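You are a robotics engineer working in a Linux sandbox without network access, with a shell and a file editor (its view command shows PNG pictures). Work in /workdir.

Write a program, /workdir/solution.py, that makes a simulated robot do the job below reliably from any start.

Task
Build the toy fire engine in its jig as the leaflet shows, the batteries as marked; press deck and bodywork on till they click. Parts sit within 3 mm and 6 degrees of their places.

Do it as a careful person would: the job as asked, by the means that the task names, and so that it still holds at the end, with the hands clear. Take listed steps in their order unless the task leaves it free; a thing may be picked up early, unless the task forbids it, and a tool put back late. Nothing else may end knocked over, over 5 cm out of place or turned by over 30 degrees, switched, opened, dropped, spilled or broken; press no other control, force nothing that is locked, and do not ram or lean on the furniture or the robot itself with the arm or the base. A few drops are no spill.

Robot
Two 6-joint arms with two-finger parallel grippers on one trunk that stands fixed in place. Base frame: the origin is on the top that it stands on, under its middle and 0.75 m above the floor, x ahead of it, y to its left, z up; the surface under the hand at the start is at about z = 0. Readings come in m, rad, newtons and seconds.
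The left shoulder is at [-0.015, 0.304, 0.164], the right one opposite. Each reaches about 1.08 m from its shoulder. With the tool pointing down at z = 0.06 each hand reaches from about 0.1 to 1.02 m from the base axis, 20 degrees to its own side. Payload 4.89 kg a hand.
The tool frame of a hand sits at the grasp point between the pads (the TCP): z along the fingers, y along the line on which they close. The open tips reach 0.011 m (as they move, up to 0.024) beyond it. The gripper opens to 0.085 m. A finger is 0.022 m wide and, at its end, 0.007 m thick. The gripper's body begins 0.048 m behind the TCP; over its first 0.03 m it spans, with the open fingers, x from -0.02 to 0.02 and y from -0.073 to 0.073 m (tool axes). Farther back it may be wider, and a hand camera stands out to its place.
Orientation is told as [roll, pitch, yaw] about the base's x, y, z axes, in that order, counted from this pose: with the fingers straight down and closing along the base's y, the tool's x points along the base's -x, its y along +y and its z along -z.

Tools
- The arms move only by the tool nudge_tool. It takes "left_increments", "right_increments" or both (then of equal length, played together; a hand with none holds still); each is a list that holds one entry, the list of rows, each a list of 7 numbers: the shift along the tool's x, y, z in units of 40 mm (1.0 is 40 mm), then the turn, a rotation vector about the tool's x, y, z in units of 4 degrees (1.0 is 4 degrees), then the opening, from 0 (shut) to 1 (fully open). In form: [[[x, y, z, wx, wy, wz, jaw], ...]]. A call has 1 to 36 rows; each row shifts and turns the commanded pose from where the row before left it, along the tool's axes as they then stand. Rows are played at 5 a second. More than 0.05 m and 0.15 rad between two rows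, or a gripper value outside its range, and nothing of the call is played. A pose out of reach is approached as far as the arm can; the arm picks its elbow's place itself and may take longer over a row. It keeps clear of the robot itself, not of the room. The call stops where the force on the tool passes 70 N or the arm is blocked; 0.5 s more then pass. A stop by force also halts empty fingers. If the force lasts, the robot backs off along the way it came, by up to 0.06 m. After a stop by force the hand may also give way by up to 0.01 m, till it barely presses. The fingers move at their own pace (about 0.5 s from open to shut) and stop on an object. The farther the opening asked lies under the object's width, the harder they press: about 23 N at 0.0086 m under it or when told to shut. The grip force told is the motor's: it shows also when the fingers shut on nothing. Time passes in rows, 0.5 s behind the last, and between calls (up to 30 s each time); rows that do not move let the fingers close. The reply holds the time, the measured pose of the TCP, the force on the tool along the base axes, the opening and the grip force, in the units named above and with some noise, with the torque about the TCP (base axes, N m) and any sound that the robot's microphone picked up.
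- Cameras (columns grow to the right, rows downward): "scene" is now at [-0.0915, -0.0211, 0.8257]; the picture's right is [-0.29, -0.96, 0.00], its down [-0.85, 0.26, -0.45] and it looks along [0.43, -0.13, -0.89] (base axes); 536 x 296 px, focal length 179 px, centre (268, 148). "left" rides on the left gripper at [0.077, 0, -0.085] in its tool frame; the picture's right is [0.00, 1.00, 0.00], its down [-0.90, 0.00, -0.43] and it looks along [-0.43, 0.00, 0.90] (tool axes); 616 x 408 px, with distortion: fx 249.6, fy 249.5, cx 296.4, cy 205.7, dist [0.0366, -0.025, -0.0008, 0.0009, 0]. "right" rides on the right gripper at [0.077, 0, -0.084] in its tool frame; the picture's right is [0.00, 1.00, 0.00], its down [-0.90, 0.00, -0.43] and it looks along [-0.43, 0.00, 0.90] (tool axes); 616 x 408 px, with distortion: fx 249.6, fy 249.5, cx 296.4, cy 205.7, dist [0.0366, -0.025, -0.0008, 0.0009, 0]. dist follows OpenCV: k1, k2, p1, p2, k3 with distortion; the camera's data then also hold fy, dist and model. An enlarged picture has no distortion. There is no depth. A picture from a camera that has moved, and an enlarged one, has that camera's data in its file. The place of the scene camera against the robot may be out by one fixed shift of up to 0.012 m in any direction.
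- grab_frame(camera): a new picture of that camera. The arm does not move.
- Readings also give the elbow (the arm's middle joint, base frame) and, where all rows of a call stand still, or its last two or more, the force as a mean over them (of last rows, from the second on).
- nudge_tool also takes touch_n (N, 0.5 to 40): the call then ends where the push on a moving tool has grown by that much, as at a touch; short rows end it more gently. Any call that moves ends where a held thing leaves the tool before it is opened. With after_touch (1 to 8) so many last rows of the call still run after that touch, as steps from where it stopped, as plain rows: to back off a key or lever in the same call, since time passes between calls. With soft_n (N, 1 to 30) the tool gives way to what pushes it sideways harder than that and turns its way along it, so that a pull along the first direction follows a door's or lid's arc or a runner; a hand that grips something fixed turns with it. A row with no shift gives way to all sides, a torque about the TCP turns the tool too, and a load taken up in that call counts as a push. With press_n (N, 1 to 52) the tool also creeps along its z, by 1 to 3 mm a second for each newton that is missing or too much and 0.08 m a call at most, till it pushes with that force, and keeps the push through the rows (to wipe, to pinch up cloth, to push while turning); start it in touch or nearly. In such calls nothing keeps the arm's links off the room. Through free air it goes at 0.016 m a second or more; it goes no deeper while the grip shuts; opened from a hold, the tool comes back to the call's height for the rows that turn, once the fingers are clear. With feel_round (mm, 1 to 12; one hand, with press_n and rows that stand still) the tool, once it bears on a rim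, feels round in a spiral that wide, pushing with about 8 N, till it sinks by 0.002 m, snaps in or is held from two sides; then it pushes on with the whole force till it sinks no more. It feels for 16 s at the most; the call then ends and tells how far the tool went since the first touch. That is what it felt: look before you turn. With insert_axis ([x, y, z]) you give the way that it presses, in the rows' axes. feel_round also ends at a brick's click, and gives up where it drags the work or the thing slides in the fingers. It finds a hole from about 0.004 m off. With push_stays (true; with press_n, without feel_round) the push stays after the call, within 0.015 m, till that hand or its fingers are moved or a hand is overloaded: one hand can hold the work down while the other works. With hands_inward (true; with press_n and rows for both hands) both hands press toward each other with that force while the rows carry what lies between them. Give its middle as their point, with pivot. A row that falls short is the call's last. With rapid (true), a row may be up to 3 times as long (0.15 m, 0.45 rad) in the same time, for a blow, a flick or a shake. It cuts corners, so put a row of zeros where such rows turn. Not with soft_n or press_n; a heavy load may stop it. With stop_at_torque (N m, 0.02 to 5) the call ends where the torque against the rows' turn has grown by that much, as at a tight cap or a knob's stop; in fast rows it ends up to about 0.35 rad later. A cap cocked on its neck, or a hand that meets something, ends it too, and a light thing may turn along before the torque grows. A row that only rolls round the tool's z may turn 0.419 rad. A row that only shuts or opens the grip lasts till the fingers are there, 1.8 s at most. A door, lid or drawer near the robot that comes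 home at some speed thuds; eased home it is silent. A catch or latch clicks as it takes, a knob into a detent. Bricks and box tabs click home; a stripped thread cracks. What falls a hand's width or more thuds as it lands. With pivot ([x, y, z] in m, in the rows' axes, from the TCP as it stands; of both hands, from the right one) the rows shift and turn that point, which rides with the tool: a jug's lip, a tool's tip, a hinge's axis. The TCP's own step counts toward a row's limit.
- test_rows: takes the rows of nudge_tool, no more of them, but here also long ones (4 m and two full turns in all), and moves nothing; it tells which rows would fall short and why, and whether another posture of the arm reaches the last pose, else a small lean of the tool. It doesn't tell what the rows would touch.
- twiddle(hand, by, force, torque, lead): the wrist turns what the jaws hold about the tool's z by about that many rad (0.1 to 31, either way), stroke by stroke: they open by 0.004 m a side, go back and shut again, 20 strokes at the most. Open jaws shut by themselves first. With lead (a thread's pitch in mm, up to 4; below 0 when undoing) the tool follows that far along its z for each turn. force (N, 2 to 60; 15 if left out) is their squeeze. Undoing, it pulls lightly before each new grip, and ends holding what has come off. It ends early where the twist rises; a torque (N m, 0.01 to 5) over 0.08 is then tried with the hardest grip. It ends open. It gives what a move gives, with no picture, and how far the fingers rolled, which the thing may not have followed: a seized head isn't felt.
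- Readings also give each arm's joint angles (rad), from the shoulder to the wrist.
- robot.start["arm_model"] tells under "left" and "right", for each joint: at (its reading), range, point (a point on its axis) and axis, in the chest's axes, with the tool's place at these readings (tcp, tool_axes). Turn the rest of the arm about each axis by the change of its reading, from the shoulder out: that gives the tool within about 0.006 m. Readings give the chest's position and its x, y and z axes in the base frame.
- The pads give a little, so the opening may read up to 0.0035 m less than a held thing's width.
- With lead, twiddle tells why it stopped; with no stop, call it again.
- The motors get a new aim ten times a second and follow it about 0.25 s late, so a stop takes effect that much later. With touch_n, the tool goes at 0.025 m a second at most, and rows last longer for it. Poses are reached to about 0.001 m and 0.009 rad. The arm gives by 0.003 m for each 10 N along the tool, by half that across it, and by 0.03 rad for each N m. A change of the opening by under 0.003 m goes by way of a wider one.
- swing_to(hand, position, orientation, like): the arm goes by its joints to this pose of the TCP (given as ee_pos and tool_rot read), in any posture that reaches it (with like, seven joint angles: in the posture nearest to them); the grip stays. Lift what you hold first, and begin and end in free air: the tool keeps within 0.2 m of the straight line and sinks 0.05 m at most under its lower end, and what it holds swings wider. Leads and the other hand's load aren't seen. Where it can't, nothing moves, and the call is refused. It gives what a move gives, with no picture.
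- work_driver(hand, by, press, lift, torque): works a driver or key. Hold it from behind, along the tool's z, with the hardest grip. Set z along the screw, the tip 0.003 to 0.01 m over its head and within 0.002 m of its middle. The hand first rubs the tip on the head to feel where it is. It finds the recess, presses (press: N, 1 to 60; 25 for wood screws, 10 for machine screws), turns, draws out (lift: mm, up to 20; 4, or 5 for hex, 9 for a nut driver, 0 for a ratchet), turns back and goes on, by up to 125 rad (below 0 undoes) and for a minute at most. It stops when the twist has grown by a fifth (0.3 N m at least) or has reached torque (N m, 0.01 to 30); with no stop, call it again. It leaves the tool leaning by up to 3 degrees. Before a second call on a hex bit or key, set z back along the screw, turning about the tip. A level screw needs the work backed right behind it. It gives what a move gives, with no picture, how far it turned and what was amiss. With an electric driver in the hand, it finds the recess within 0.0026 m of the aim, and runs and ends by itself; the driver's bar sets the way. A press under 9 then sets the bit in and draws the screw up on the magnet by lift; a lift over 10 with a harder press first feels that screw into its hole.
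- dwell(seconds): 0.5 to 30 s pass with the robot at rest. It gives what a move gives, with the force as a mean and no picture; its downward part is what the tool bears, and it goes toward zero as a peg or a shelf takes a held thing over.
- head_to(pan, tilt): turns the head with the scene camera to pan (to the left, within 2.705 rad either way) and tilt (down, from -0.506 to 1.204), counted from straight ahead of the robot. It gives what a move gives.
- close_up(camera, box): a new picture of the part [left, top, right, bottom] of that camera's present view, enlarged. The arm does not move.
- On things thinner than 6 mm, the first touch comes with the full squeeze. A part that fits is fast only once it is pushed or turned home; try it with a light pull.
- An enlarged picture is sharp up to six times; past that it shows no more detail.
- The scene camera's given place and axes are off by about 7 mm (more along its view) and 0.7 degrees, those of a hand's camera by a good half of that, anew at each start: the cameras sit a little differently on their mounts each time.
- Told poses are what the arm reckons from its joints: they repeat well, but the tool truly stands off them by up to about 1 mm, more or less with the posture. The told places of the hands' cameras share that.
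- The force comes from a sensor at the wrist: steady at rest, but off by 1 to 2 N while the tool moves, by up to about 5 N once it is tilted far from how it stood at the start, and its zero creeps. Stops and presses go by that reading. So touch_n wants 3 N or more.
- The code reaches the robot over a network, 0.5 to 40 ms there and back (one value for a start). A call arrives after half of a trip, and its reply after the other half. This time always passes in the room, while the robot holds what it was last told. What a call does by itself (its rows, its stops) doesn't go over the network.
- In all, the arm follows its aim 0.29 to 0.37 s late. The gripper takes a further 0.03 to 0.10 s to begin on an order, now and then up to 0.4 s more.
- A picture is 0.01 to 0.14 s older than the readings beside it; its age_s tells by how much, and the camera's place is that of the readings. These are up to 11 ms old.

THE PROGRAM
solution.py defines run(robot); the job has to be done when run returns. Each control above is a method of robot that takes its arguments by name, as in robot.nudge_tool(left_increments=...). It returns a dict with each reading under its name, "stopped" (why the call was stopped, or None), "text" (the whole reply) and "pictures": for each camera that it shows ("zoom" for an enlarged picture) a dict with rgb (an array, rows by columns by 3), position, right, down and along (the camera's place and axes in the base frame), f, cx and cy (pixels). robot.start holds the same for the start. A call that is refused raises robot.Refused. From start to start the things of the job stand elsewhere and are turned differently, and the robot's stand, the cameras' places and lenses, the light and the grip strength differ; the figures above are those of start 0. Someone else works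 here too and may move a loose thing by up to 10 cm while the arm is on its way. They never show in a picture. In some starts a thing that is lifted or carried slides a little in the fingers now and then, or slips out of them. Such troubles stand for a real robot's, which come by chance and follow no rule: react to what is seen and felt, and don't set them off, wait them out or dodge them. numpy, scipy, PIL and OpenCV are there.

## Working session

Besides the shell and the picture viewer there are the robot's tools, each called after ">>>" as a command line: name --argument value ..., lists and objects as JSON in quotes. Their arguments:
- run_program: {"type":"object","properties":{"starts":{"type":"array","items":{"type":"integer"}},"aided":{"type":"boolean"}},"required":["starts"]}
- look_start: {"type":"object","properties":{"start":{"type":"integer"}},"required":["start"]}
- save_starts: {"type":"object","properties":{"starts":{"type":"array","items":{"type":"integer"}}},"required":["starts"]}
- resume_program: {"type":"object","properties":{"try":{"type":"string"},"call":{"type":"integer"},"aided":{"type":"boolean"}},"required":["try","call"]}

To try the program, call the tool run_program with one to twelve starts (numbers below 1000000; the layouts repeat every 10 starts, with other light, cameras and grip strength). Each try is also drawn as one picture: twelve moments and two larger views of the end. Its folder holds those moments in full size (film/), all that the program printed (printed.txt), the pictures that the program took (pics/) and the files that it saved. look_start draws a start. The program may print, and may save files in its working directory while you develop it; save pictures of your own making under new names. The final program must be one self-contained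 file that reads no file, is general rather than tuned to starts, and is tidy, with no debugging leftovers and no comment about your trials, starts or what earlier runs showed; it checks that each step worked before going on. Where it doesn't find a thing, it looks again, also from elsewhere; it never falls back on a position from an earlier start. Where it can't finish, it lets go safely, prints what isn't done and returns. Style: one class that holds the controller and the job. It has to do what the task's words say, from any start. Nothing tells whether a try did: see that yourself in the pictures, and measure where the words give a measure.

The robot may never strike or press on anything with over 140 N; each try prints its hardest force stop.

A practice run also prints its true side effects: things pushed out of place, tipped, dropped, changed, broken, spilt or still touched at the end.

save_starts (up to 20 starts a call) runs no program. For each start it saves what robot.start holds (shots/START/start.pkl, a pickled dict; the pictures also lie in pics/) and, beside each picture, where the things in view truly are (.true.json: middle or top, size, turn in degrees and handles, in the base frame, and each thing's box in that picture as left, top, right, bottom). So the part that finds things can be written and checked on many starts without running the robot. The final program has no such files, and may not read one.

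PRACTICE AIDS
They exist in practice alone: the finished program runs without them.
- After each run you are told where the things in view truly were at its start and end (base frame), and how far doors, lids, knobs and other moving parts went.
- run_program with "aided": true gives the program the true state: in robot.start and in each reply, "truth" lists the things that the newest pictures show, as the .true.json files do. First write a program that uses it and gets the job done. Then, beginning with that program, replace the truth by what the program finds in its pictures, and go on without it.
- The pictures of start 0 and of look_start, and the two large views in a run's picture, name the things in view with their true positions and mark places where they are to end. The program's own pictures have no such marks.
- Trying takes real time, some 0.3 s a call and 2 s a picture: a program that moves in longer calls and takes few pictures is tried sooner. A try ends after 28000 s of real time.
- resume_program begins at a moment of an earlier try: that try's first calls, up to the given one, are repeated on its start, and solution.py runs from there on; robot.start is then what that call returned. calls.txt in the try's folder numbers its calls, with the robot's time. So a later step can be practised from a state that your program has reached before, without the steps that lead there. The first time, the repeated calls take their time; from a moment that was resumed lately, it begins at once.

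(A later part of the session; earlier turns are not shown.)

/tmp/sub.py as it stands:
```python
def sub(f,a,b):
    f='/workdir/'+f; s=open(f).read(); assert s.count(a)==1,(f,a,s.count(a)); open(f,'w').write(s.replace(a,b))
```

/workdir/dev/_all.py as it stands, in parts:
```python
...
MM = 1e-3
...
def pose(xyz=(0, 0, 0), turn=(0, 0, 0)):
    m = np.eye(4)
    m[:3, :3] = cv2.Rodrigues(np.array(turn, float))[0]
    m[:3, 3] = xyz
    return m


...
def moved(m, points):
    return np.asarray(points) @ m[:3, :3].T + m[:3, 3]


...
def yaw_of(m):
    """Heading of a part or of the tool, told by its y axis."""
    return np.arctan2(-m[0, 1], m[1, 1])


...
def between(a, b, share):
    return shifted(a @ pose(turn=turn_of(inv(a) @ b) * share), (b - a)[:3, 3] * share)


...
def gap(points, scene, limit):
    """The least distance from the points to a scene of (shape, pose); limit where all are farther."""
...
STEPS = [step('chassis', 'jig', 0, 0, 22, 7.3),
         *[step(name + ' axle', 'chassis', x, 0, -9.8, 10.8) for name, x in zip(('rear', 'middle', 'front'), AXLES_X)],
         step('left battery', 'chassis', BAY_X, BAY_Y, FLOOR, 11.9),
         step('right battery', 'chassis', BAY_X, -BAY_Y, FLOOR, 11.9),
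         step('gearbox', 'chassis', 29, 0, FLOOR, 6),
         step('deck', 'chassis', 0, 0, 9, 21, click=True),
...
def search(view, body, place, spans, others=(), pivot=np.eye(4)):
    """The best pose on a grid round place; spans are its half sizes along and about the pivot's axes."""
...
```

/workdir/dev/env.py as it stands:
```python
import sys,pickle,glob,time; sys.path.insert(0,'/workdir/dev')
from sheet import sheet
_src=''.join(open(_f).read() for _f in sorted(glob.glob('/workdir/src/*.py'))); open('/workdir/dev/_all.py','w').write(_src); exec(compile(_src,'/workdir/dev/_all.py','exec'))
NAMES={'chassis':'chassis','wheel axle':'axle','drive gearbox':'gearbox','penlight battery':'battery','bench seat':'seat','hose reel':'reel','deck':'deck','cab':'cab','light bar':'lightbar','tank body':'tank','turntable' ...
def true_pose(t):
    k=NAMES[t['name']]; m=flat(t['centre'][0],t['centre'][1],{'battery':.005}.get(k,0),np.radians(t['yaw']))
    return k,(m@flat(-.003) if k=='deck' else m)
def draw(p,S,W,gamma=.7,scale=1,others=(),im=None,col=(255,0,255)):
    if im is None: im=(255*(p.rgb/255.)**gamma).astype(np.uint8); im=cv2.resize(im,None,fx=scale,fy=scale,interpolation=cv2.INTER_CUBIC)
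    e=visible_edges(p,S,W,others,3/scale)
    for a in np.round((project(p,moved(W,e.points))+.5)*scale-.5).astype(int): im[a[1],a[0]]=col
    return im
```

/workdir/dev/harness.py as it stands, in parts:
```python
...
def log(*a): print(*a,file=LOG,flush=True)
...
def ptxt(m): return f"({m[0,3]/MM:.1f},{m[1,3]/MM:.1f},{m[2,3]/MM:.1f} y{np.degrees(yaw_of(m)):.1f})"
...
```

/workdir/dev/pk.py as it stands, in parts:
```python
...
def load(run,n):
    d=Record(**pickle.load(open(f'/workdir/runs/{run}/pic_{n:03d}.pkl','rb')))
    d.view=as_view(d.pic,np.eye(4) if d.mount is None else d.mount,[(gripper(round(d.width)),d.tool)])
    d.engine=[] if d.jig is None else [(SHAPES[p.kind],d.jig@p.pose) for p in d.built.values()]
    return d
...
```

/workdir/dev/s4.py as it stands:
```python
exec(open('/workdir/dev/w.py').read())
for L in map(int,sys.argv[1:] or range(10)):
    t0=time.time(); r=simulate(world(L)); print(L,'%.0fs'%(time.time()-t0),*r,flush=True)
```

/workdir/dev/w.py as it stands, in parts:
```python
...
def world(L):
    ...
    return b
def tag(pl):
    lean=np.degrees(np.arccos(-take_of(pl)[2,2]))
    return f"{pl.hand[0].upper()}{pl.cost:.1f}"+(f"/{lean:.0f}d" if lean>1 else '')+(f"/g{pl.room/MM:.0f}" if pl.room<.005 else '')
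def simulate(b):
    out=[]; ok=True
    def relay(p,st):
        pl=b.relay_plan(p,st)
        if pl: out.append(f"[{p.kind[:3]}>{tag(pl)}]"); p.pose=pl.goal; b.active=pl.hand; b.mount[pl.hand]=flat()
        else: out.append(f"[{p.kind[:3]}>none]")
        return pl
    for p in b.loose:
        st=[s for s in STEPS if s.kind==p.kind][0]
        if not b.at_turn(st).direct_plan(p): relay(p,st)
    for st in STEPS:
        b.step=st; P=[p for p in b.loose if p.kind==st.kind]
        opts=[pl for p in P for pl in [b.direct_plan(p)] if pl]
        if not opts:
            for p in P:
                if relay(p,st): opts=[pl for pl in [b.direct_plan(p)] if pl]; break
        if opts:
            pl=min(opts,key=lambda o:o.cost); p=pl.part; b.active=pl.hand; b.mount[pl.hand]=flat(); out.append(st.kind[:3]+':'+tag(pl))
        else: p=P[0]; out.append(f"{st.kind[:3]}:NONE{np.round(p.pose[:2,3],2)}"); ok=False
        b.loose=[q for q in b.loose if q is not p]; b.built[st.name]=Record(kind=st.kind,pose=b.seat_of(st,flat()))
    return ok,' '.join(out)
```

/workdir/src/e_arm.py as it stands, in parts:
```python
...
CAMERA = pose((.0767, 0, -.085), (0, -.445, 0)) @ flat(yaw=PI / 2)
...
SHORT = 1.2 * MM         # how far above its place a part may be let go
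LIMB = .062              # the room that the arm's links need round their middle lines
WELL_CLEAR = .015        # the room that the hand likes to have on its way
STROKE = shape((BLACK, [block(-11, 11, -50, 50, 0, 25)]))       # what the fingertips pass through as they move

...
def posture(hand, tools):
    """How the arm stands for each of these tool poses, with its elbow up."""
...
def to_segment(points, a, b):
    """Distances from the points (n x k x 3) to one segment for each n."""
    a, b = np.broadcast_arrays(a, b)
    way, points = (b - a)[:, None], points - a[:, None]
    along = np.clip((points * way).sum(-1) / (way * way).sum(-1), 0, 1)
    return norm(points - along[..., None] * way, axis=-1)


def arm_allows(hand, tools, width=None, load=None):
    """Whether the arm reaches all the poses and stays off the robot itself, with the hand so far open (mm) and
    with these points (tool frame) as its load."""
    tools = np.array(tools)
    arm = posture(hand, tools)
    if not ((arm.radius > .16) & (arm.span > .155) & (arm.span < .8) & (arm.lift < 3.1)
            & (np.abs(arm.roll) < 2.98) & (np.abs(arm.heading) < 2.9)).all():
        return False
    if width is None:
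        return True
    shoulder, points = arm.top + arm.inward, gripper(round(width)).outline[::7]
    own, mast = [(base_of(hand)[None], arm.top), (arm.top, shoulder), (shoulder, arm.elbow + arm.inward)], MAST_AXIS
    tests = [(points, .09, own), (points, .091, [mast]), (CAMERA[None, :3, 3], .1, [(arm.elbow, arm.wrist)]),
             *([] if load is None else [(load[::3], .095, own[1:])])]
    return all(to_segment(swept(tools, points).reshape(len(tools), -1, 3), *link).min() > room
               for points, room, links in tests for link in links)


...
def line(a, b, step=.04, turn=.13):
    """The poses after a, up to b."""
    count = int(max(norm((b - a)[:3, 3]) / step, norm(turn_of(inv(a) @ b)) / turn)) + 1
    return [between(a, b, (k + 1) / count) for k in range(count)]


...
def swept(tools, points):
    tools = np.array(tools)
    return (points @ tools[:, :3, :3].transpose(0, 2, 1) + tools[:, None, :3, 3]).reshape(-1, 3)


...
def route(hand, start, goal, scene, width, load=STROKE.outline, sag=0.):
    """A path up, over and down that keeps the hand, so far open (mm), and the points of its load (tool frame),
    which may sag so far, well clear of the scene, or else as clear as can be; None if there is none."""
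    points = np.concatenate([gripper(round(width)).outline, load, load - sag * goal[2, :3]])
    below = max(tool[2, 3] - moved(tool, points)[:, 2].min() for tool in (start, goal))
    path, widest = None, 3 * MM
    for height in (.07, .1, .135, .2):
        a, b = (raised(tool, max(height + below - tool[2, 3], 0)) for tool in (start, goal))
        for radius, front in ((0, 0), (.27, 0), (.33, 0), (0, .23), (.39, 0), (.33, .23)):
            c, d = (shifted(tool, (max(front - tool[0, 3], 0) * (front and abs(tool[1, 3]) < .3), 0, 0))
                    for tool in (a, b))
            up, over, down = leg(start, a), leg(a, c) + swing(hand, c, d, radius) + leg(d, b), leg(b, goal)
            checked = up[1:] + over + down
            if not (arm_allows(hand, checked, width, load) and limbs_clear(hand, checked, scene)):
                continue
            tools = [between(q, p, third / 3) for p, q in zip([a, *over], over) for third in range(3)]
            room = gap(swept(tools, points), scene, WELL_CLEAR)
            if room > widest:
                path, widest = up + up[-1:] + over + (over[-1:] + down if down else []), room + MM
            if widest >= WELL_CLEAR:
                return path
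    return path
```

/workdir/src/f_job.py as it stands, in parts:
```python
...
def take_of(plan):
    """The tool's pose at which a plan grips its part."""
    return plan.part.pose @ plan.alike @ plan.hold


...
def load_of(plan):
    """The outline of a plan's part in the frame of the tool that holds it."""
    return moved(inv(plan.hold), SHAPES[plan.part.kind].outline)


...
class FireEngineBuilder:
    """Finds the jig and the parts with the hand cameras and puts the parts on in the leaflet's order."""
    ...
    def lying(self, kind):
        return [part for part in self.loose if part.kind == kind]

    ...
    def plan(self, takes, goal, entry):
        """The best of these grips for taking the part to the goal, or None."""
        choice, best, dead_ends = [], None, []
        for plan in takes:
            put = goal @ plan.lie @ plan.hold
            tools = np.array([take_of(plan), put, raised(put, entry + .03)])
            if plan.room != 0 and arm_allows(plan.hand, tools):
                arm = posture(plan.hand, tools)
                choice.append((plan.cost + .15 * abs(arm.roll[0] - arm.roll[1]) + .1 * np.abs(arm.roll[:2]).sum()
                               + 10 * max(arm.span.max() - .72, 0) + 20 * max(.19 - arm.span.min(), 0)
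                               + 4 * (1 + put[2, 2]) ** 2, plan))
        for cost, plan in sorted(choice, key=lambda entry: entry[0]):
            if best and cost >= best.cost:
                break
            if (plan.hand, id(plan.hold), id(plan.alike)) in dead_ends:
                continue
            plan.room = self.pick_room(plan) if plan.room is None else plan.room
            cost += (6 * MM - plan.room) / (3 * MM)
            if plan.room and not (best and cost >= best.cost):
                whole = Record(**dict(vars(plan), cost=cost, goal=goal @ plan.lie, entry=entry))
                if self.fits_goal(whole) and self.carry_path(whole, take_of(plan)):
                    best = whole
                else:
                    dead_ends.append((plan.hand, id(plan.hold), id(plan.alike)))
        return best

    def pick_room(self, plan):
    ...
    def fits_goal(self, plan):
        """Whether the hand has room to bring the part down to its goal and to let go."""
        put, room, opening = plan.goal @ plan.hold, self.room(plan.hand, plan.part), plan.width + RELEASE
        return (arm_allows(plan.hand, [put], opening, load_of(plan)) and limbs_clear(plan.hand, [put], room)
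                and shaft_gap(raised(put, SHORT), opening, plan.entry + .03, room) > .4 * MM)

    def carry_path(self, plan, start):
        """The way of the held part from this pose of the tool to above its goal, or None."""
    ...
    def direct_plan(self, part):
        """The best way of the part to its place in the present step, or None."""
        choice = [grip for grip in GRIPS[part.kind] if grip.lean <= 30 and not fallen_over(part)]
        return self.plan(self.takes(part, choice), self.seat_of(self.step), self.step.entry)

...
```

```bash
cd /workdir; PYTHONPATH=/tmp python - <<'E'
from sub import sub
sub('src/e_arm.py','''def arm_allows(hand, tools, width=None, load=None):
    """Whether the arm reaches all the poses and stays off the robot itself, with the hand so far open (mm) and
    with these points (tool frame) as its load."""
''','''def arm_allows(hand, tools, width=None):
    """Whether the arm reaches all the poses and, with the hand so far open (mm), stays off the robot itself."""
''')
sub('src/e_arm.py','''    tests = [(points, .09, own), (points, .091, [mast]), (CAMERA[None, :3, 3], .1, [(arm.elbow, arm.wrist)]),
             *([] if load is None else [(load[::3], .095, own[1:])])]
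    return all(to_segment(swept(tools, points).reshape(len(tools), -1, 3), *link).min() > room
               for points, room, links in tests for link in links)
''','''    tests = [(points, .09, own), (points, .091, [mast]), (CAMERA[None, :3, 3], .1, [(arm.elbow, arm.wrist)])]
    return all(to_segment(swept(tools, points).reshape(len(tools), -1, 3), *link).min() > room
               for points, room, links in tests for link in links)


def shoulder_gap(hand, tools, load):
    """The least room between the points of the hand's load (tool frame) and its own shoulder and upper arm."""
    arm, points = posture(hand, np.array(tools)), swept(tools, load[::3]).reshape(len(tools), -1, 3)
    chain = [arm.top, arm.top + arm.inward, arm.elbow + arm.inward]
    return min(to_segment(points, a, b).min() for a, b in zip(chain, chain[1:])) - UPPER_LIMB
''')
sub('src/e_arm.py','''LIMB = .062              # the room that the arm's links need round their middle lines
''','''LIMB = .062              # the room that the arm's links need round their middle lines
UPPER_LIMB = .073        # the same for its shoulder
''')
sub('src/e_arm.py','''arm_allows(hand, checked, width, load) and''','''arm_allows(hand, checked, width) and''')
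sub('src/e_arm.py','''            room = gap(swept(tools, points), scene, WELL_CLEAR)
''','''            room = min(gap(swept(tools, points), scene, WELL_CLEAR), shoulder_gap(hand, checked, load))
''')
sub('src/f_job.py','''arm_allows(plan.hand, [put], opening, load_of(plan)) and''','''arm_allows(plan.hand, [put], opening) and''')
sub('src/f_job.py','''                whole = Record(**dict(vars(plan), cost=cost, goal=goal @ plan.lie, entry=entry))
                if self.fits_goal(whole) and self.carry_path(whole, take_of(plan)):
                    best = whole
                else:
''','''                whole = Record(**dict(vars(plan), cost=cost, goal=goal @ plan.lie, entry=entry))
                path = self.fits_goal(whole) and self.carry_path(whole, take_of(plan))
                if path:
                    whole.cost += max(WELL_CLEAR - shoulder_gap(plan.hand, path, load_of(plan)), 0) / (3 * MM)
                    best = best if best and best.cost <= whole.cost else whole
                else:
''')
E
export OMP_NUM_THREADS=1 OPENBLAS_NUM_THREADS=1
PYTHONPATH=/tmp python - <<'E'
from sub import sub
sub('dev/w.py','''+(f"/g{pl.room/MM:.0f}" if pl.room<.005 else '')''','''+(f"/g{pl.room/MM:.0f}" if pl.room<.005 else '')+sg(pl)''')
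sub('dev/w.py','''def tag(pl):''','''CURB=[None]
def sg(pl):
    try: g=shoulder_gap(pl.hand,CURB[0].carry_path(pl,take_of(pl)),load_of(pl))+UPPER_LIMB
    except Exception: return '/s?'
    return f"/s{g/MM:.0f}" if g<.1 else ''
def tag(pl):''')
sub('dev/w.py','''    out=[]; ok=True
''','''    out=[]; ok=True; CURB[0]=b
''')
E
(python dev/s4.py 0 1 2 3 4 > /tmp/new_a3.txt &  python dev/s4.py 5 6 7 8 9 > /tmp/new_b3.txt; wait); cat /tmp/new_a3.txt /tmp/new_b3.txt
```

```text
0 8s True [dec>R3.2/20d] cha:R0.9 axl:R0.2 axl:R0.3 axl:R0.2 bat:R0.4 bat:R0.4 gea:L3.7 dec:R2.3/s97 ree:R0.1 ree:R0.1 sea:R0.6 tan:R0.6 cab:R0.6 tur:R0.4 lig:R0.3 lad:R0.4
1 14s True [ree>R2.3/10d] [lig>R6.0/30d] cha:R0.9 axl:R0.2 axl:R0.3 axl:R0.5 bat:R0.4 bat:R0.4 gea:R1.0 dec:R0.9/s97 ree:R0.1 ree:R0.2 sea:R0.6 tan:R0.6 cab:R0.8 tur:R0.5 lig:R0.8 lad:R0.4
2 18s True cha:R1.9/s85 axl:R0.2 axl:R0.4 axl:R0.9 bat:R0.6 bat:R1.7/10d gea:R0.7 dec:R0.7 ree:R0.3 ree:R0.9/10d sea:R1.7 tan:R0.2 cab:R0.1 tur:R1.7/10d/g5 lig:R0.3 lad:R0.1
3 21s True [ree>L6.3/30d/g5] cha:L3.3/20d axl:L0.2 axl:L0.2 axl:L1.4/15d bat:L0.3 bat:L0.5 gea:L0.2 dec:L2.1/20d ree:L0.1 ree:L1.2/10d sea:L3.8/20d tan:L0.2 cab:R3.5 tur:R0.8 lig:R0.5 lad:R0.2
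4 6s True cha:R0.8 axl:R0.3 axl:R0.4 axl:R0.3 bat:R0.4 bat:R0.4 gea:R0.8 dec:R0.6 ree:R0.1 ree:L3.3 sea:R2.2 tan:R1.5/10d cab:R0.5 tur:R0.4 lig:R0.2 lad:R0.4
5 7s True cha:R6.4/20d axl:R0.9 axl:L1.7 axl:L0.4 bat:L0.3 bat:L0.5 gea:L4.1/20d/g4 dec:L0.6 ree:L0.1 ree:L0.3 sea:L0.5 tan:L0.2 cab:L2.2/20d tur:L1.3/10d lig:L0.5 lad:L0.2
6 20s True [lad>R9.9/40d/g4] cha:R1.0 axl:R0.2 axl:R0.3 axl:R0.3 bat:R0.5 bat:R0.4 gea:R3.3/10d/g1 dec:R0.9 ree:R0.1 ree:R3.5/20d/g2 sea:R0.5 tan:R0.7 cab:R2.4/20d/s97 tur:R0.4 lig:R0.2 lad:R2.7/20d
7 89s True [sea>R3.9/20d/g2] [dec>R0.9/10d] cha:R5.6/10d/s79 axl:R0.3 axl:R0.3 axl:R0.2 bat:R1.1 [bat>R0.5] bat:R4.9/30d gea:R1.2 dec:R2.2/s86 ree:R0.2 ree:R1.8/10d sea:R0.3 tan:R0.9/10d/s91 cab:R0.5 tur:R0.8 lig:R0.3 lad:R4.3/20d/s85
8 10s True [lad>L4.4] cha:L0.7 axl:L0.3 axl:L0.3 axl:R1.8 bat:R0.5 bat:R0.3 gea:R1.6 dec:R1.6/10d ree:R0.1 ree:R0.1 sea:L4.4/10d tan:R2.0 cab:R0.2 tur:R0.3 lig:R2.1/10d/g3 lad:R0.6
9 10s True [cha>L3.3] cha:R2.3 axl:R0.4 axl:R0.4 axl:R0.7 bat:R0.7 bat:R1.7/10d gea:R0.3 dec:R0.1 ree:R0.4 ree:R2.1/20d sea:R1.5/10d tan:R0.1 cab:R0.7 tur:R0.5 lig:R0.3 lad:R0.6
```

```bash
cd /workdir; export OMP_NUM_THREADS=1 OPENBLAS_NUM_THREADS=1; cat > /tmp/t5.py <<'E'
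exec(open('/workdir/dev/w.py').read())
b=world(7); b.step=STEPS[0]
t0=time.time(); plan=b.direct_plan(b.lying('chassis')[0]); print(time.time()-t0, ptxt(plan.part.pose) if 'ptxt' in globals() else np.round(plan.part.pose[:3,3]/MM))
path=b.carry_path(plan,take_of(plan)); load=load_of(plan)
print(plan.cost,np.round(inv(plan.hold)[:3,3]/MM))
for p in path:
    a=posture('right',p[None]); sh=a.top+a.inward[0]; u=(a.elbow[0]-a.top)/.425; w=a.inward[0]/.138; v=np.cross(w,u)
    P=(moved(p,load)-sh)@np.array([u,v,w]).T; k=norm(P,axis=1).argmin()
    print(np.round(p[:3,3]/MM), round(np.degrees(yaw_of(p))),'lift',round(np.degrees(a.lift[0])),'nearest (along,side,out)',np.round(P[k]/MM),round(norm(P[k])/MM), round((shoulder_gap('right',[p],load)+UPPER_LIMB)/MM))
E
python /tmp/t5.py; grep -n "carry failed\|leant\|slid" runs/027_start147/printed.txt runs/025_start137/printed.txt; sed -n '/== tank/,/== cab/p' runs/027_start147/log.txt | cut -c1-260 | head -40
```

```text
33.304251194000244 [ 136. -215.    0.]
5.607092131087542 [44.  0. 31.]
[ 184. -224.   48.] -11 lift 118 nearest (along,side,out) [-117.  -35.   65.] 138 139
[ 184. -224.   74.] -11 lift 122 nearest (along,side,out) [-92. -30.  65.] 117 118
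[ 184. -224.  100.] -11 lift 126 nearest (along,side,out) [-70. -20.  65.] 97 98
[ 184. -224.  125.] -11 lift 128 nearest (along,side,out) [-49.  -7.  65.] 81 83
[ 184. -224.  125.] -11 lift 128 nearest (along,side,out) [-49.  -7.  65.] 81 83
[ 194. -208.  125.] -11 lift 123 nearest (along,side,out) [-61.  16.  77.] 100 100
[ 204. -192.  125.] -11 lift 118 nearest (along,side,out) [-68.  36.  91.] 120 120
[ 233. -213.  125.] -18 lift 118 nearest (along,side,out) [-68.  36.  90.] 119 119
[ 259. -238.  125.] -25 lift 118 nearest (along,side,out) [-68.  36.  89.] 117 118
[ 282. -266.  125.] -33 lift 118 nearest (along,side,out) [-68.  36.  88.] 116 117
[ 300. -296.  125.] -40 lift 118 nearest (along,side,out) [-68.  35.  87.] 115 116
[ 314. -329.  125.] -47 lift 118 nearest (along,side,out) [-67.  35.  86.] 114 115
[ 324. -364.  125.] -54 lift 118 nearest (along,side,out) [-67.  35.  84.] 113 114
[ 329. -399.  125.] -61 lift 118 nearest (along,side,out) [-67.  35.  83.] 112 113
[ 330. -435.  125.] -69 lift 118 nearest (along,side,out) [-67.  35.  82.] 111 112
[ 325. -471.  125.] -76 lift 118 nearest (along,side,out) [-67.  35.  81.] 110 111
[ 316. -505.  125.] -83 lift 118 nearest (along,side,out) [-67.  35.  80.] 109 110
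[ 303. -539.  125.] -90 lift 118 nearest (along,side,out) [-67.  34.  79.] 109 109
[ 289. -532.  125.] -90 lift 121 nearest (along,side,out) [-58.  13.  72.] 93 94
[ 275. -525.  125.] -90 lift 125 nearest (along,side,out) [-52.   0.  60.] 79 79
[ 275. -525.  125.] -90 lift 125 nearest (along,side,out) [-52.   0.  60.] 79 79
[ 275. -525.  105.] -90 lift 123 nearest (along,side,out) [-69.  -9.  60.] 92 92
[ 275. -525.   84.] -90 lift 121 nearest (along,side,out) [-87. -17.  60.] 107 107
runs/027_start147/printed.txt:1:carry failed gearbox 239 
runs/027_start147/printed.txt:2:364 the right upper arm leant on something, up to 15 N
runs/027_start147/printed.txt:4:366 the right upper arm leant on something, up to 16 N
== tank (call 354, t 554, wall 569)
  PICK tank right cost 1.3 lean 10 room 6.0 at (358.4,-745.7,0.0 y-61.9) goal (274.2,-473.5,52.0 y-90.3) tilt 0 w 56
356 t558.9 nudge r 12  (371.4,-770.7,104.7 y-62.0) F [-0.3, 0.4, 0.7] w72.5 g0 
357 close_up right
   rec 357 tank (358.4,-745.7,0.0 y-61.9) -> (358.2,-746.0,0.1 y-60.9) q 0.71
   rec 357 turntable (458.0,-747.1,-0.0 y70.8) -> (459.7,-748.0,-0.0 y69.6) q 0.61
   TRUE loose tank [0.4, 0.7, -0.1] yaw -0.1 tilt 0
359 t560.3 nudge r 2  (371.3,-770.6,85.3 y-60.9) F [-0.6, 0.2, 0.7] w72.5 g0 
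360 t563.0 nudge r 3 {'touch_n': 4} (371.3,-770.7,41.5 y-60.9) F [-0.5, 0.9, 0.7] w72.5 g0 
361 t564.1 nudge r 1  (371.3,-770.7,41.5 y-60.9) F [-0.3, 1.0, 0.5] w59.1 g0 
362 t565.2 nudge r 1  (371.3,-770.7,41.6 y-60.9) F [-0.3, 0.3, 1.3] w56.0 g26 
364 t570.1 nudge r 20  (275.2,-501.8,137.9 y-91.3) F [5.4, -2.0, 3.4] w56.3 g26 the right upper arm leant on something, up to 15 N
365 close_up right
   fit 365 tank d [0.3, 0.0, 0.0] [-0.0, -0.0, 0.0] q 0.01
   fit 365 tank d [-0.8, 0.1, 5.8] [-0.1, -12.6, -0.2] q 0.12
   fit 365 tank d [-0.0, 0.0, -10.3] [-0.1, 0.4, -0.2] q 0.15
   fit 365 tank d [-0.9, -0.0, -6.1] [-0.0, 11.0, -0.0] q 0.09
   TRUE held tank [5.3, 0.3, 13.3] yaw -0.7 tilt 32
put back tank 365
366 t574.8 nudge r 17  (373.4,-770.5,77.2 y-60.7) F [-0.3, 0.5, 0.0] w56.0 g26 the right upper arm leant on something, up to 16 N
367 t579.1 nudge r 21 {'touch_n': 4} (373.2,-770.5,45.2 y-60.7) F [-0.4, 0.4, 1.3] w56.0 g26 stopped in row 19 (right hand): TOUCH
368 t580.2 nudge r 1  (373.8,-769.7,45.4 y-60.7) F [-0.8, 0.5, 0.7] w61.3 g0 
369 t581.8 nudge r 4  (373.3,-769.6,108.2 y-60.7) F [-0.7, 1.0, -0.3] w61.3 g0 
  PICK tank right cost 1.4 lean 10 room 6.0 at (358.2,-746.0,0.1 y-60.9) goal (274.2,-473.5,52.0 y-90.3) tilt 0 w 56
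371 t584.4 nudge r 5  (356.8,-742.9,105.0 y-60.7) F [-0.2, 0.5, -0.8] w72.5 g0 
372 close_up right
   rec 372 tank (358.2,-746.0,0.1 y-60.9) -> (361.6,-751.5,-0.2 y-60.2) q 0.62
   rec 372 turntable (459.7,-748.0,-0.0 y69.6) -> (460.0,-748.3,-0.0 y69.1) q 0.61
   TRUE loose tank [-0.2, 0.6, 0.2] yaw 0.2 tilt 0
374 t585.7 nudge r 2  (360.1,-749.0,84.5 y-60.2) F [-0.2, 1.0, -0.4] w72.0 g0 
375 t588.4 nudge r 3 {'touch_n': 4} (360.6,-749.1,41.1 y-60.2) F [-0.4, 0.7, -0.4] w72.0 g0 
376 t589.9 nudge r 1  (360.1,-748.6,41.0 y-60.2) F [-0.4, 0.8, -0.6] w59.1 g0 
377 t591.0 nudge r 1  (360.1,-748.6,41.1 y-60.2) F [-0.2, 0.9, -0.7] w56.0 g26 
379 t596.3 nudge r 22  (273.9,-470.2,136.2 y-90.2) F [0.1, 0.5, -1.1] w56.0 g26 
380 close_up right
   fit 380 tank d [0.5, -0.4, -0.0] [0.0, -0.3, 0.0] q 0.51
   fit 380 tank d [0.6, -0.4, -0.4] [0.1, -0.2, -0.0] q 0.53
   fit 380 tank d [0.5, -0.4, -0.4] [0.1, -0.2, -0.0] q 0.52
   fit 380 tank d [0.6, -0.4, -0.4] [0.0, -0.1, -0.0] q 0.52
   fit 380 engine d [1.3, -0.1, 0.0] [0.0, 0.0, 0.1] q 0.55
```

```bash
cd /workdir; export OMP_NUM_THREADS=1 OPENBLAS_NUM_THREADS=1; cat > /tmp/t6.py <<'E'
import glob,pickle,sys,re
exec(''.join(open(f).read() for f in sorted(glob.glob(f'/workdir/src_bak6/*.py'))))
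def case(run,idx):
    st=STEPS[idx]; txt=open(f'/workdir/runs/{run}/log.txt').read()
    n=re.search(r'== %s \(call (\d+)'%st.name,txt)[1]
    d=pickle.load(open(f'/workdir/runs/{run}/state_{int(n):03d}.pkl','rb'))
    b=FireEngineBuilder.__new__(FireEngineBuilder); vars(b).update(d); b.step=st
    plan=b.direct_plan(b.lying(st.kind)[0])
    if not plan: print(run,st.name,'none'); return
    path=b.carry_path(plan,take_of(plan)); load=load_of(plan)
    put=plan.goal@plan.hold; path=path+line(path[-1],put,.01)
    path=[between(a,c,k/3) for a,c in zip(path,path[1:]) for k in range(3)]
    R={L:[] for L in (0,20,40,50,60,72,85)}
    for p in path:
        a=posture(plan.hand,p[None]); sh=a.top+a.inward[0]; u=(a.elbow[0]-a.top)/.425; w=a.inward[0]/.138; v=np.cross(w,u)
        P=(moved(p,load)-sh)@np.array([u,v,w]).T/MM
        for L in R:
            m=P[:,2]<L
            R[L].append(norm(P[m,:2],axis=1).min() if m.any() else 999)
    seg=txt[txt.index('== '+st.name+' ('):]; seg=seg[:seg.index('== ',5)] if '== ' in seg[5:] else seg
    print(run,st.name,plan.hand,{L:round(min(v)) for L,v in R.items()},'LEANT' if 'leant' in seg else '')
for run in sys.argv[1:]:
    for idx in (0,7,11,15): case(run,idx)
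E
(python /tmp/t6.py 027_start147 027_start142 > /tmp/o1.txt & python /tmp/t6.py 027_start149 027_start140 027_start141 > /tmp/o2.txt; wait); cat /tmp/o1.txt /tmp/o2.txt; grep -l leant runs/*/log.txt
```

```text
027_start147 chassis right {0: 161, 20: 121, 40: 79, 50: 64, 60: 46, 72: 43, 85: 43} 
027_start147 deck right {0: 136, 20: 110, 40: 81, 50: 67, 60: 57, 72: 57, 85: 57} 
027_start147 tank right {0: 139, 20: 104, 40: 69, 50: 69, 60: 69, 72: 69, 85: 69} LEANT
027_start147 ladder right {0: 122, 20: 98, 40: 78, 50: 72, 60: 65, 72: 65, 85: 65} 
027_start142 chassis right {0: 83, 20: 83, 40: 83, 50: 83, 60: 83, 72: 83, 85: 83} 
027_start142 deck right {0: 159, 20: 110, 40: 100, 50: 100, 60: 100, 72: 100, 85: 100} 
027_start142 tank right {0: 151, 20: 151, 40: 151, 50: 151, 60: 151, 72: 151, 85: 151} 
027_start142 ladder right {0: 178, 20: 170, 40: 170, 50: 170, 60: 170, 72: 170, 85: 170} 
027_start149 chassis right {0: 147, 20: 113, 40: 104, 50: 104, 60: 104, 72: 104, 85: 104} 
027_start149 deck right {0: 156, 20: 111, 40: 102, 50: 102, 60: 102, 72: 102, 85: 102} 
027_start149 tank right {0: 151, 20: 151, 40: 151, 50: 151, 60: 151, 72: 151, 85: 151} 
027_start149 ladder right {0: 177, 20: 170, 40: 170, 50: 170, 60: 170, 72: 170, 85: 170} 
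027_start140 chassis right {0: 188, 20: 168, 40: 151, 50: 148, 60: 143, 72: 140, 85: 140} 
027_start140 deck right {0: 96, 20: 96, 40: 96, 50: 96, 60: 96, 72: 96, 85: 96} 
027_start140 tank right {0: 191, 20: 191, 40: 191, 50: 191, 60: 191, 72: 191, 85: 191} 
027_start140 ladder right {0: 206, 20: 206, 40: 206, 50: 206, 60: 206, 72: 206, 85: 206} 
027_start141 chassis left {0: 300, 20: 300, 40: 300, 50: 300, 60: 300, 72: 300, 85: 300} 
027_start141 deck right {0: 96, 20: 96, 40: 96, 50: 96, 60: 96, 72: 96, 85: 96} 
027_start141 tank right {0: 190, 20: 190, 40: 190, 50: 190, 60: 190, 72: 190, 85: 190} 
027_start141 ladder right {0: 204, 20: 204, 40: 204, 50: 204, 60: 204, 72: 204, 85: 204} 
runs/014_start5/log.txt
runs/014_start7/log.txt
runs/027_start147/log.txt
```

```bash
cd /workdir; PYTHONPATH=/tmp python - <<'E'
from sub import sub
sub('src/e_arm.py','''    chain = [arm.top, arm.top + arm.inward, arm.elbow + arm.inward]
    return min(to_segment(points, a, b).min() for a, b in zip(chain, chain[1:])) - UPPER_LIMB
''','''    axis = arm.inward / norm(arm.inward[0])
    beyond = ((points - arm.top) * axis[:, None]).sum(-1) - .183
    beside = to_segment(points, arm.top, arm.top + axis) - .075
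    return min(np.hypot(np.maximum(beyond, 0), np.maximum(beside, 0)).min(),
               to_segment(points, arm.top + arm.inward, arm.elbow + arm.inward).min() - LIMB)
''')
sub('src/e_arm.py','''UPPER_LIMB = .073        # the same for its shoulder
''','')
sub('dev/w.py','''+UPPER_LIMB
''','''
''')
sub('dev/w.py','''if g<.1 else''','''if g<.02 else''')
E
export OMP_NUM_THREADS=1 OPENBLAS_NUM_THREADS=1
(python dev/s4.py 0 1 2 3 4 5 6 > /tmp/new_a3.txt &  python dev/s4.py 7 8 9 > /tmp/new_b3.txt; wait); cat /tmp/new_a3.txt /tmp/new_b3.txt
```

```text
Still running in the background as job /tmp/bash_jobs.1000/0703d3ae9da4 (pid 9106).
```

```bash
cat /tmp/new_a3.txt /tmp/new_b3.txt; kill -- -$(cat /tmp/bash_jobs.1000/0703d3ae9da4/pid)
```

```text
0 6s True [dec>R3.2/20d] cha:R0.9 axl:R0.2 axl:R0.3 axl:R0.2 bat:R0.4 bat:R0.4 gea:L3.7 dec:R2.3 ree:R0.1 ree:R0.1 sea:R0.6 tan:R0.6 cab:R0.6 tur:R0.4 lig:R0.3 lad:R0.4
1 11s True [ree>R2.3/10d] [lig>R6.0/30d] cha:R0.9 axl:R0.2 axl:R0.3 axl:R0.5 bat:R0.4 bat:R0.4 gea:R1.0 dec:R0.9 ree:R0.1 ree:R0.2 sea:R0.6 tan:R0.6 cab:R0.8 tur:R0.5 lig:R0.8 lad:R0.4
2 27s True cha:R3.0/10d/s8 axl:R0.2 axl:R0.4 axl:R0.9 bat:R0.6 bat:R1.7/10d gea:R0.7 dec:R0.7 ree:R0.3 ree:R0.9/10d sea:R1.7 tan:R0.2 cab:R0.1 tur:R1.7/10d/g5 lig:R0.3 lad:R0.1
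3 18s True [ree>L6.3/30d/g5] cha:L3.3/20d axl:L0.2 axl:L0.2 axl:L1.4/15d bat:L0.3 bat:L0.5 gea:L0.2 dec:L2.1/20d ree:L0.1 ree:L1.2/10d sea:L3.8/20d tan:L0.2 cab:R3.5 tur:R0.8 lig:R0.5 lad:R0.2
4 6s True cha:R0.8 axl:R0.3 axl:R0.4 axl:R0.3 bat:R0.4 bat:R0.4 gea:R0.8 dec:R0.6 ree:R0.1 ree:L3.3 sea:R2.2 tan:R1.5/10d cab:R0.5 tur:R0.4 lig:R0.2 lad:R0.4
5 7s True cha:R6.4/20d axl:R0.9 axl:L1.7 axl:L0.4 bat:L0.3 bat:L0.5 gea:L4.1/20d/g4 dec:L0.6 ree:L0.1 ree:L0.3 sea:L0.5 tan:L0.2 cab:L2.2/20d tur:L1.3/10d lig:L0.5 lad:L0.2
6 18s True [lad>R9.9/40d/g4] cha:R1.0 axl:R0.2 axl:R0.3 axl:R0.3 bat:R0.5 bat:R0.4 gea:R3.3/10d/g1 dec:R0.9 ree:R0.1 ree:R3.5/20d/g2 sea:R0.5 tan:R0.7 cab:R2.4/20d tur:R0.4 lig:R0.2 lad:R2.7/20d
```

```bash
cd /workdir; PYTHONPATH=/tmp python - <<'E'
from sub import sub
sub('src/e_arm.py','''.sum(-1) - .183''','''.sum(-1) - .178''')
sub('src/e_arm.py','''arm.top + axis) - .075''','''arm.top + axis) - .07''')
E
export OMP_NUM_THREADS=1 OPENBLAS_NUM_THREADS=1
(timeout 300 python dev/s4.py 2 8 9 > /tmp/new_a3.txt &  timeout 300 python dev/s4.py 7 > /tmp/new_b3.txt; wait); cat /tmp/new_a3.txt /tmp/new_b3.txt
```

```text
2 20s True cha:R1.4/10d/s13 axl:R0.2 axl:R0.4 axl:R0.9 bat:R0.6 bat:R1.7/10d gea:R0.7 dec:R0.7 ree:R0.3 ree:R0.9/10d sea:R1.7 tan:R0.2 cab:R0.1 tur:R1.7/10d/g5 lig:R0.3 lad:R0.1
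8 22s True [lad>L4.4] cha:L0.7 axl:L0.3 axl:L0.3 axl:R1.8 bat:R0.5 bat:R0.3 gea:R1.6 dec:R1.6/10d ree:R0.1 ree:R0.1 sea:L4.4/10d tan:R2.0 cab:R0.2 tur:R0.3 lig:R2.1/10d/g3 lad:R0.6
9 37s True [cha>L3.3] cha:R2.3 axl:R0.4 axl:R0.4 axl:R0.7 bat:R0.7 bat:R1.7/10d gea:R0.3 dec:R0.1 ree:R0.4 ree:R2.1/20d sea:R1.5/10d tan:R0.1 cab:R0.7 tur:R0.5 lig:R0.3 lad:R0.6
7 157s True [sea>R3.9/20d/g2] [dec>R0.9/10d] cha:R5.0/10d/s8 axl:R0.3 axl:R0.3 axl:R0.2 bat:R1.1 [bat>R0.5] bat:R4.9/30d gea:R1.2 dec:R3.8/s9 ree:R0.2 ree:R1.8/10d sea:R0.3 tan:R1.0/10d/s15 cab:R0.5 tur:R0.8 lig:R0.3 lad:R4.3/20d/s12
```

```bash
cd /workdir; for r in runs/027_start14*; do echo $r; sed -n '/== turntable/,/== lightbar/p' $r/log.txt | grep -E "fit .* turntable|TRUE (held|seated|loose)|slid" | cut -c1-110 | sed 's/^ *//' ; sed -n '/== ladder/,$p' $r/log.txt | grep -E "TRUE seated|fit .* .* ladder" | tail -4| cut -c1-110 | sed 's/^ *//' | grep TRUE; done 2>&1 | head -120; ls runs/027_start145
```

```text
runs/027_start140
TRUE loose turntable [0.5, 0.4, 0.1] yaw 0.4 tilt 0
fit 392 turntable d [0.7, -0.1, -0.0] [0.0, -0.2, 0.0] q 0.49
fit 392 turntable d [0.2, -0.1, 0.6] [-0.0, -0.0, 0.1] q 0.50
TRUE held turntable [-0.0, 0.2, 0.4] yaw 0.4 tilt 0
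fit 400 403 turntable d [-0.2, 0.2, 0.4] [-0.5, 0.0, 0.3] q 0.56
TRUE seated turntable [0.8, 0.3, 0.0] yaw 0.1 tilt 0
TRUE seated ladder [0.6, 0.2, 1.9] yaw -0.1 tilt 0
runs/027_start141
TRUE loose turntable [0.2, -0.0, -0.1] yaw -0.6 tilt 0
fit 412 turntable d [0.7, 0.2, -0.0] [-0.0, 0.0, 0.0] q 0.50
fit 412 turntable d [0.5, 0.2, 0.2] [-0.1, 0.0, 0.4] q 0.48
TRUE held turntable [0.2, 0.4, 0.2] yaw -0.7 tilt 0
fit 421 424 turntable d [0.2, -0.1, 0.3] [1.1, -0.0, -0.9] q 0.55
TRUE seated turntable [-0.3, 0.2, 0.0] yaw 0.1 tilt 0
TRUE seated ladder [-0.3, -0.4, 1.9] yaw 0.1 tilt 0
runs/027_start142
TRUE loose turntable [-0.1, 0.6, -0.2] yaw 0.2 tilt 0
fit 340 turntable d [-0.7, -0.1, -0.0] [-0.0, -0.2, 0.0] q 0.45
fit 340 turntable d [-0.5, -0.0, -0.2] [-0.0, -0.0, 0.1] q 0.43
TRUE held turntable [-0.7, -0.1, 0.3] yaw -0.1 tilt 0
fit 348 351 turntable d [-0.8, -0.1, 0.9] [-0.0, -1.4, 0.7] q 0.55
TRUE seated turntable [0.5, -0.1, 0.0] yaw -0.3 tilt 0
TRUE seated ladder [0.3, 0.4, 1.9] yaw 0.6 tilt 0
runs/027_start143
TRUE loose turntable [-0.8, -0.8, -0.1] yaw -1.7 tilt 0
fit 432 turntable d [-0.1, -0.3, -0.0] [0.0, 0.2, -0.0] q 0.48
fit 432 turntable d [0.1, -0.3, -0.3] [-0.0, 0.0, -1.7] q 0.49
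TRUE held turntable [-0.1, -0.5, -0.6] yaw -1.4 tilt 0
fit 440 443 turntable d [0.1, 0.1, 0.6] [-0.3, 0.0, -0.7] q 0.59
TRUE seated turntable [-0.9, -0.3, 0.0] yaw -0.6 tilt 0
TRUE seated ladder [-0.8, -1.0, 1.9] yaw 0.2 tilt 0
runs/027_start144
TRUE loose turntable [-0.4, -0.0, 0.1] yaw -0.0 tilt 0
fit 407 turntable d [0.3, 0.1, 0.0] [0.0, -0.1, 0.0] q 0.50
fit 407 turntable d [0.1, 0.1, 0.2] [0.0, 0.0, 0.8] q 0.49
TRUE held turntable [-0.3, 0.1, -0.2] yaw -0.3 tilt 0
fit 415 418 turntable d [-0.1, -0.2, 0.2] [-0.3, 0.1, 0.3] q 0.57
TRUE seated turntable [0.7, -0.1, 0.1] yaw 0.3 tilt 0
TRUE seated ladder [0.5, 0.1, 2.0] yaw 0.3 tilt 0
runs/027_start145
TRUE loose turntable [0.3, -0.4, -0.5] yaw 1.5 tilt 0
fit 363 turntable d [-0.3, -0.3, 0.0] [-0.0, -0.0, 0.0] q 0.49
fit 363 turntable d [-0.1, -0.4, -0.2] [0.0, -0.0, 1.4] q 0.50
TRUE held turntable [0.1, -0.1, 0.5] yaw 2.1 tilt 1
fit 373 376 turntable d [0.1, 0.2, 0.6] [-0.3, -0.4, 1.4] q 0.56
TRUE seated turntable [-1.1, 0.3, 0.0] yaw 1.2 tilt 0
TRUE seated ladder [-1.0, 2.4, 1.9] yaw 1.2 tilt 0
runs/027_start146
TRUE loose turntable [0.3, -0.1, -0.2] yaw -0.3 tilt 0
fit 403 turntable d [0.2, 0.4, -0.0] [-0.0, 0.1, 0.0] q 0.49
fit 403 turntable d [0.3, 0.4, -0.1] [-0.0, 0.0, 0.1] q 0.50
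TRUE held turntable [0.3, 0.1, -0.6] yaw -0.1 tilt 0
fit 411 414 turntable d [0.1, 0.1, -0.0] [-0.9, -0.5, 0.3] q 0.56
TRUE seated turntable [-0.9, 0.3, 0.0] yaw -0.3 tilt 0
TRUE seated ladder [-0.6, -0.9, 1.9] yaw 0.1 tilt 0
runs/027_start147
TRUE loose turntable [-0.1, -0.5, -0.2] yaw -0.2 tilt 0
fit 426 turntable d [-0.1, -0.5, -0.0] [0.0, -0.1, -0.0] q 0.49
fit 426 turntable d [-0.3, -0.5, 0.2] [0.0, 0.0, 2.4] q 0.49
TRUE held turntable [-0.3, 0.2, 0.5] yaw -0.7 tilt 0
fit 434 437 turntable d [0.0, -0.2, 0.0] [-0.9, 0.1, -0.2] q 0.53
TRUE seated turntable [0.6, -0.3, 0.0] yaw 0.5 tilt 0
TRUE seated ladder [0.5, 0.3, 1.9] yaw 0.6 tilt 0
runs/027_start148
TRUE loose turntable [-0.2, 1.0, -0.0] yaw -0.4 tilt 0
fit 507 turntable d [-0.2, -0.0, -0.0] [-0.0, 0.2, 0.0] q 0.49
fit 507 turntable d [0.1, 0.0, -0.5] [-0.0, 0.0, 1.3] q 0.51
TRUE held turntable [-0.3, -0.4, -0.3] yaw -0.3 tilt 0
fit 515 518 turntable d [0.1, -0.1, 0.1] [-0.8, 0.1, 0.5] q 0.54
TRUE seated turntable [0.6, 0.7, 0.0] yaw 0.2 tilt 0
TRUE seated ladder [0.5, 0.1, 1.9] yaw -0.1 tilt 0
runs/027_start149
TRUE loose turntable [-0.2, -0.0, 0.2] yaw -0.3 tilt 0
fit 406 turntable d [-0.0, -0.4, -0.0] [-0.0, 0.1, -0.0] q 0.46
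fit 406 turntable d [0.1, -0.4, -0.2] [-0.1, 0.0, -1.1] q 0.46
TRUE held turntable [0.0, -0.1, -0.6] yaw -0.2 tilt 0
fit 414 417 turntable d [-0.0, -0.1, 0.6] [0.2, -0.0, -0.2] q 0.62
TRUE seated turntable [0.2, 0.5, 0.0] yaw -0.8 tilt 0
TRUE seated ladder [-0.6, 0.1, 1.9] yaw -0.5 tilt 0
calls.txt
film
film.png
fit_008.png
fit_011.png
fit_014.png
fit_017.png
fit_020.png
fit_037.png
fit_040.png
fit_043.png
fit_046.png
fit_049.png
fit_055.png
fit_063.png
fit_071.png
fit_074.png
fit_077.png
fit_085.png
fit_093.png
fit_096.png
fit_101.png
fit_109.png
fit_117.png
fit_120.png
fit_123.png
fit_131.png
fit_139.png
fit_142.png
fit_145.png
fit_148.png
fit_156.png
fit_165.png
fit_168.png
fit_171.png
fit_179.png
fit_188.png
fit_191.png
fit_194.png
fit_202.png
fit_210.png
fit_213.png
fit_216.png
fit_224.png
fit_233.png
fit_236.png
fit_239.png
fit_247.png
fit_255.png
fit_258.png
fit_261.png
fit_269.png
fit_277.png
fit_280.png
fit_283.png
fit_286.png
fit_294.png
fit_302.png
fit_305.png
fit_308.png
fit_316.png
fit_326.png
fit_329.png
fit_332.png
fit_340.png
fit_349.png
fit_352.png
fit_355.png
fit_363.png
fit_373.png
fit_376.png
fit_379.png
fit_387.png
fit_395.png
fit_398.png
fit_401.png
fit_409.png
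fit_417.png
fit_420.png
log.txt
pic_004.pkl
pic_008.pkl
pic_011.pkl
pic_014.pkl
pic_017.pkl
pic_020.pkl
pic_023.pkl
pic_026.pkl
pic_029.pkl
pic_032.pkl
pic_037.pkl
pic_040.pkl
pic_043.pkl
pic_046.pkl
pic_049.pkl
pic_052.pkl
pic_055.pkl
pic_063.pkl
pic_071.pkl
pic_074.pkl
pic_077.pkl
pic_085.pkl
pic_093.pkl
pic_096.pkl
pic_101.pkl
pic_109.pkl
pic_117.pkl
pic_120.pkl
pic_123.pkl
pic_131.pkl
pic_139.pkl
pic_142.pkl
pic_145.pkl
pic_148.pkl
pic_156.pkl
pic_165.pkl
pic_168.pkl
pic_171.pkl
pic_179.pkl
pic_188.pkl
pic_191.pkl
pic_194.pkl
pic_202.pkl
pic_210.pkl
pic_213.pkl
pic_216.pkl
pic_224.pkl
pic_233.pkl
pic_236.pkl
pic_239.pkl
pic_247.pkl
pic_255.pkl
pic_258.pkl
pic_261.pkl
pic_269.pkl
pic_277.pkl
pic_280.pkl
pic_283.pkl
pic_286.pkl
pic_294.pkl
pic_302.pkl
pic_305.pkl
pic_308.pkl
pic_316.pkl
pic_326.pkl
pic_329.pkl
pic_332.pkl
pic_340.pkl
pic_349.pkl
pic_352.pkl
pic_355.pkl
pic_363.pkl
pic_373.pkl
pic_376.pkl
pic_379.pkl
pic_387.pkl
pic_395.pkl
pic_398.pkl
pic_401.pkl
pic_409.pkl
pic_417.pkl
pic_420.pkl
pics
printed.txt
solution.py
state_052.pkl
state_074.pkl
state_096.pkl
state_120.pkl
state_142.pkl
state_168.pkl
state_191.pkl
state_213.pkl
state_236.pkl
state_258.pkl
state_280.pkl
state_305.pkl
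state_329.pkl
state_352.pkl
state_376.pkl
state_398.pkl
```

```bash
cd /workdir; cat > /tmp/t7.py <<'E'
import glob,pickle,sys,numpy as np
from types import SimpleNamespace as Record
for r in sys.argv[1:]:
    f=sorted(glob.glob(r+'/pic_*.pkl'))[-1]; T=pickle.load(open(f,'rb'))['truth']
    D={t['name']:t for t in T}
    j=[t for t in T if 'jig' in t['name']][0]; a=np.radians(j['yaw']); R=np.array([[np.cos(a),np.sin(a)],[-np.sin(a),np.cos(a)]])
    print(r[-3:],*[f"{k[:4]} {np.round(R@(np.array(D[k]['centre'])-j['centre'])[:2]*1000,1)} {((D[k]['yaw']-j['yaw']+90)%180-90):.0f}" for k in ('chassis','deck','tank body','turntable','ladder') if k in D])
E
python /tmp/t7.py runs/027_start14*; python - <<'E'
import pickle,glob
f=sorted(glob.glob('/workdir/runs/027_start145/pic_*.pkl'))[-1]
print([t for t in pickle.load(open(f,'rb'))['truth'] if t['name'] in('ladder','turntable')])
E
```

```text
[{'name': 'turntable', 'centre': [0.276, 0.176, 0.108], 'size': [0.038, 0.038, 0.024], 'yaw': -88.0, 'tilt': 0, 'foot_top_z': [0.096, 0.12]}, {'name': 'ladder', 'centre': [0.279, 0.109, 0.118], 'size': [0.164, 0.026, 0.012], 'yaw': -88.0, 'tilt': 0, 'foot_top_z': [0.111, 0.124]}]Traceback (most recent call last):
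  File "/tmp/t7.py", line 6, in <module>
    j=[t for t in T if 'jig' in t['name']][0]; a=np.radians(j['yaw']); R=np.array([[np.cos(a),np.sin(a)],[-np.sin(a),np.cos(a)]])
      ~~~~~~~~~~~~~~~~~~~~~~~~~~~~~~~~~~~~^^^
IndexError: list index out of range
```

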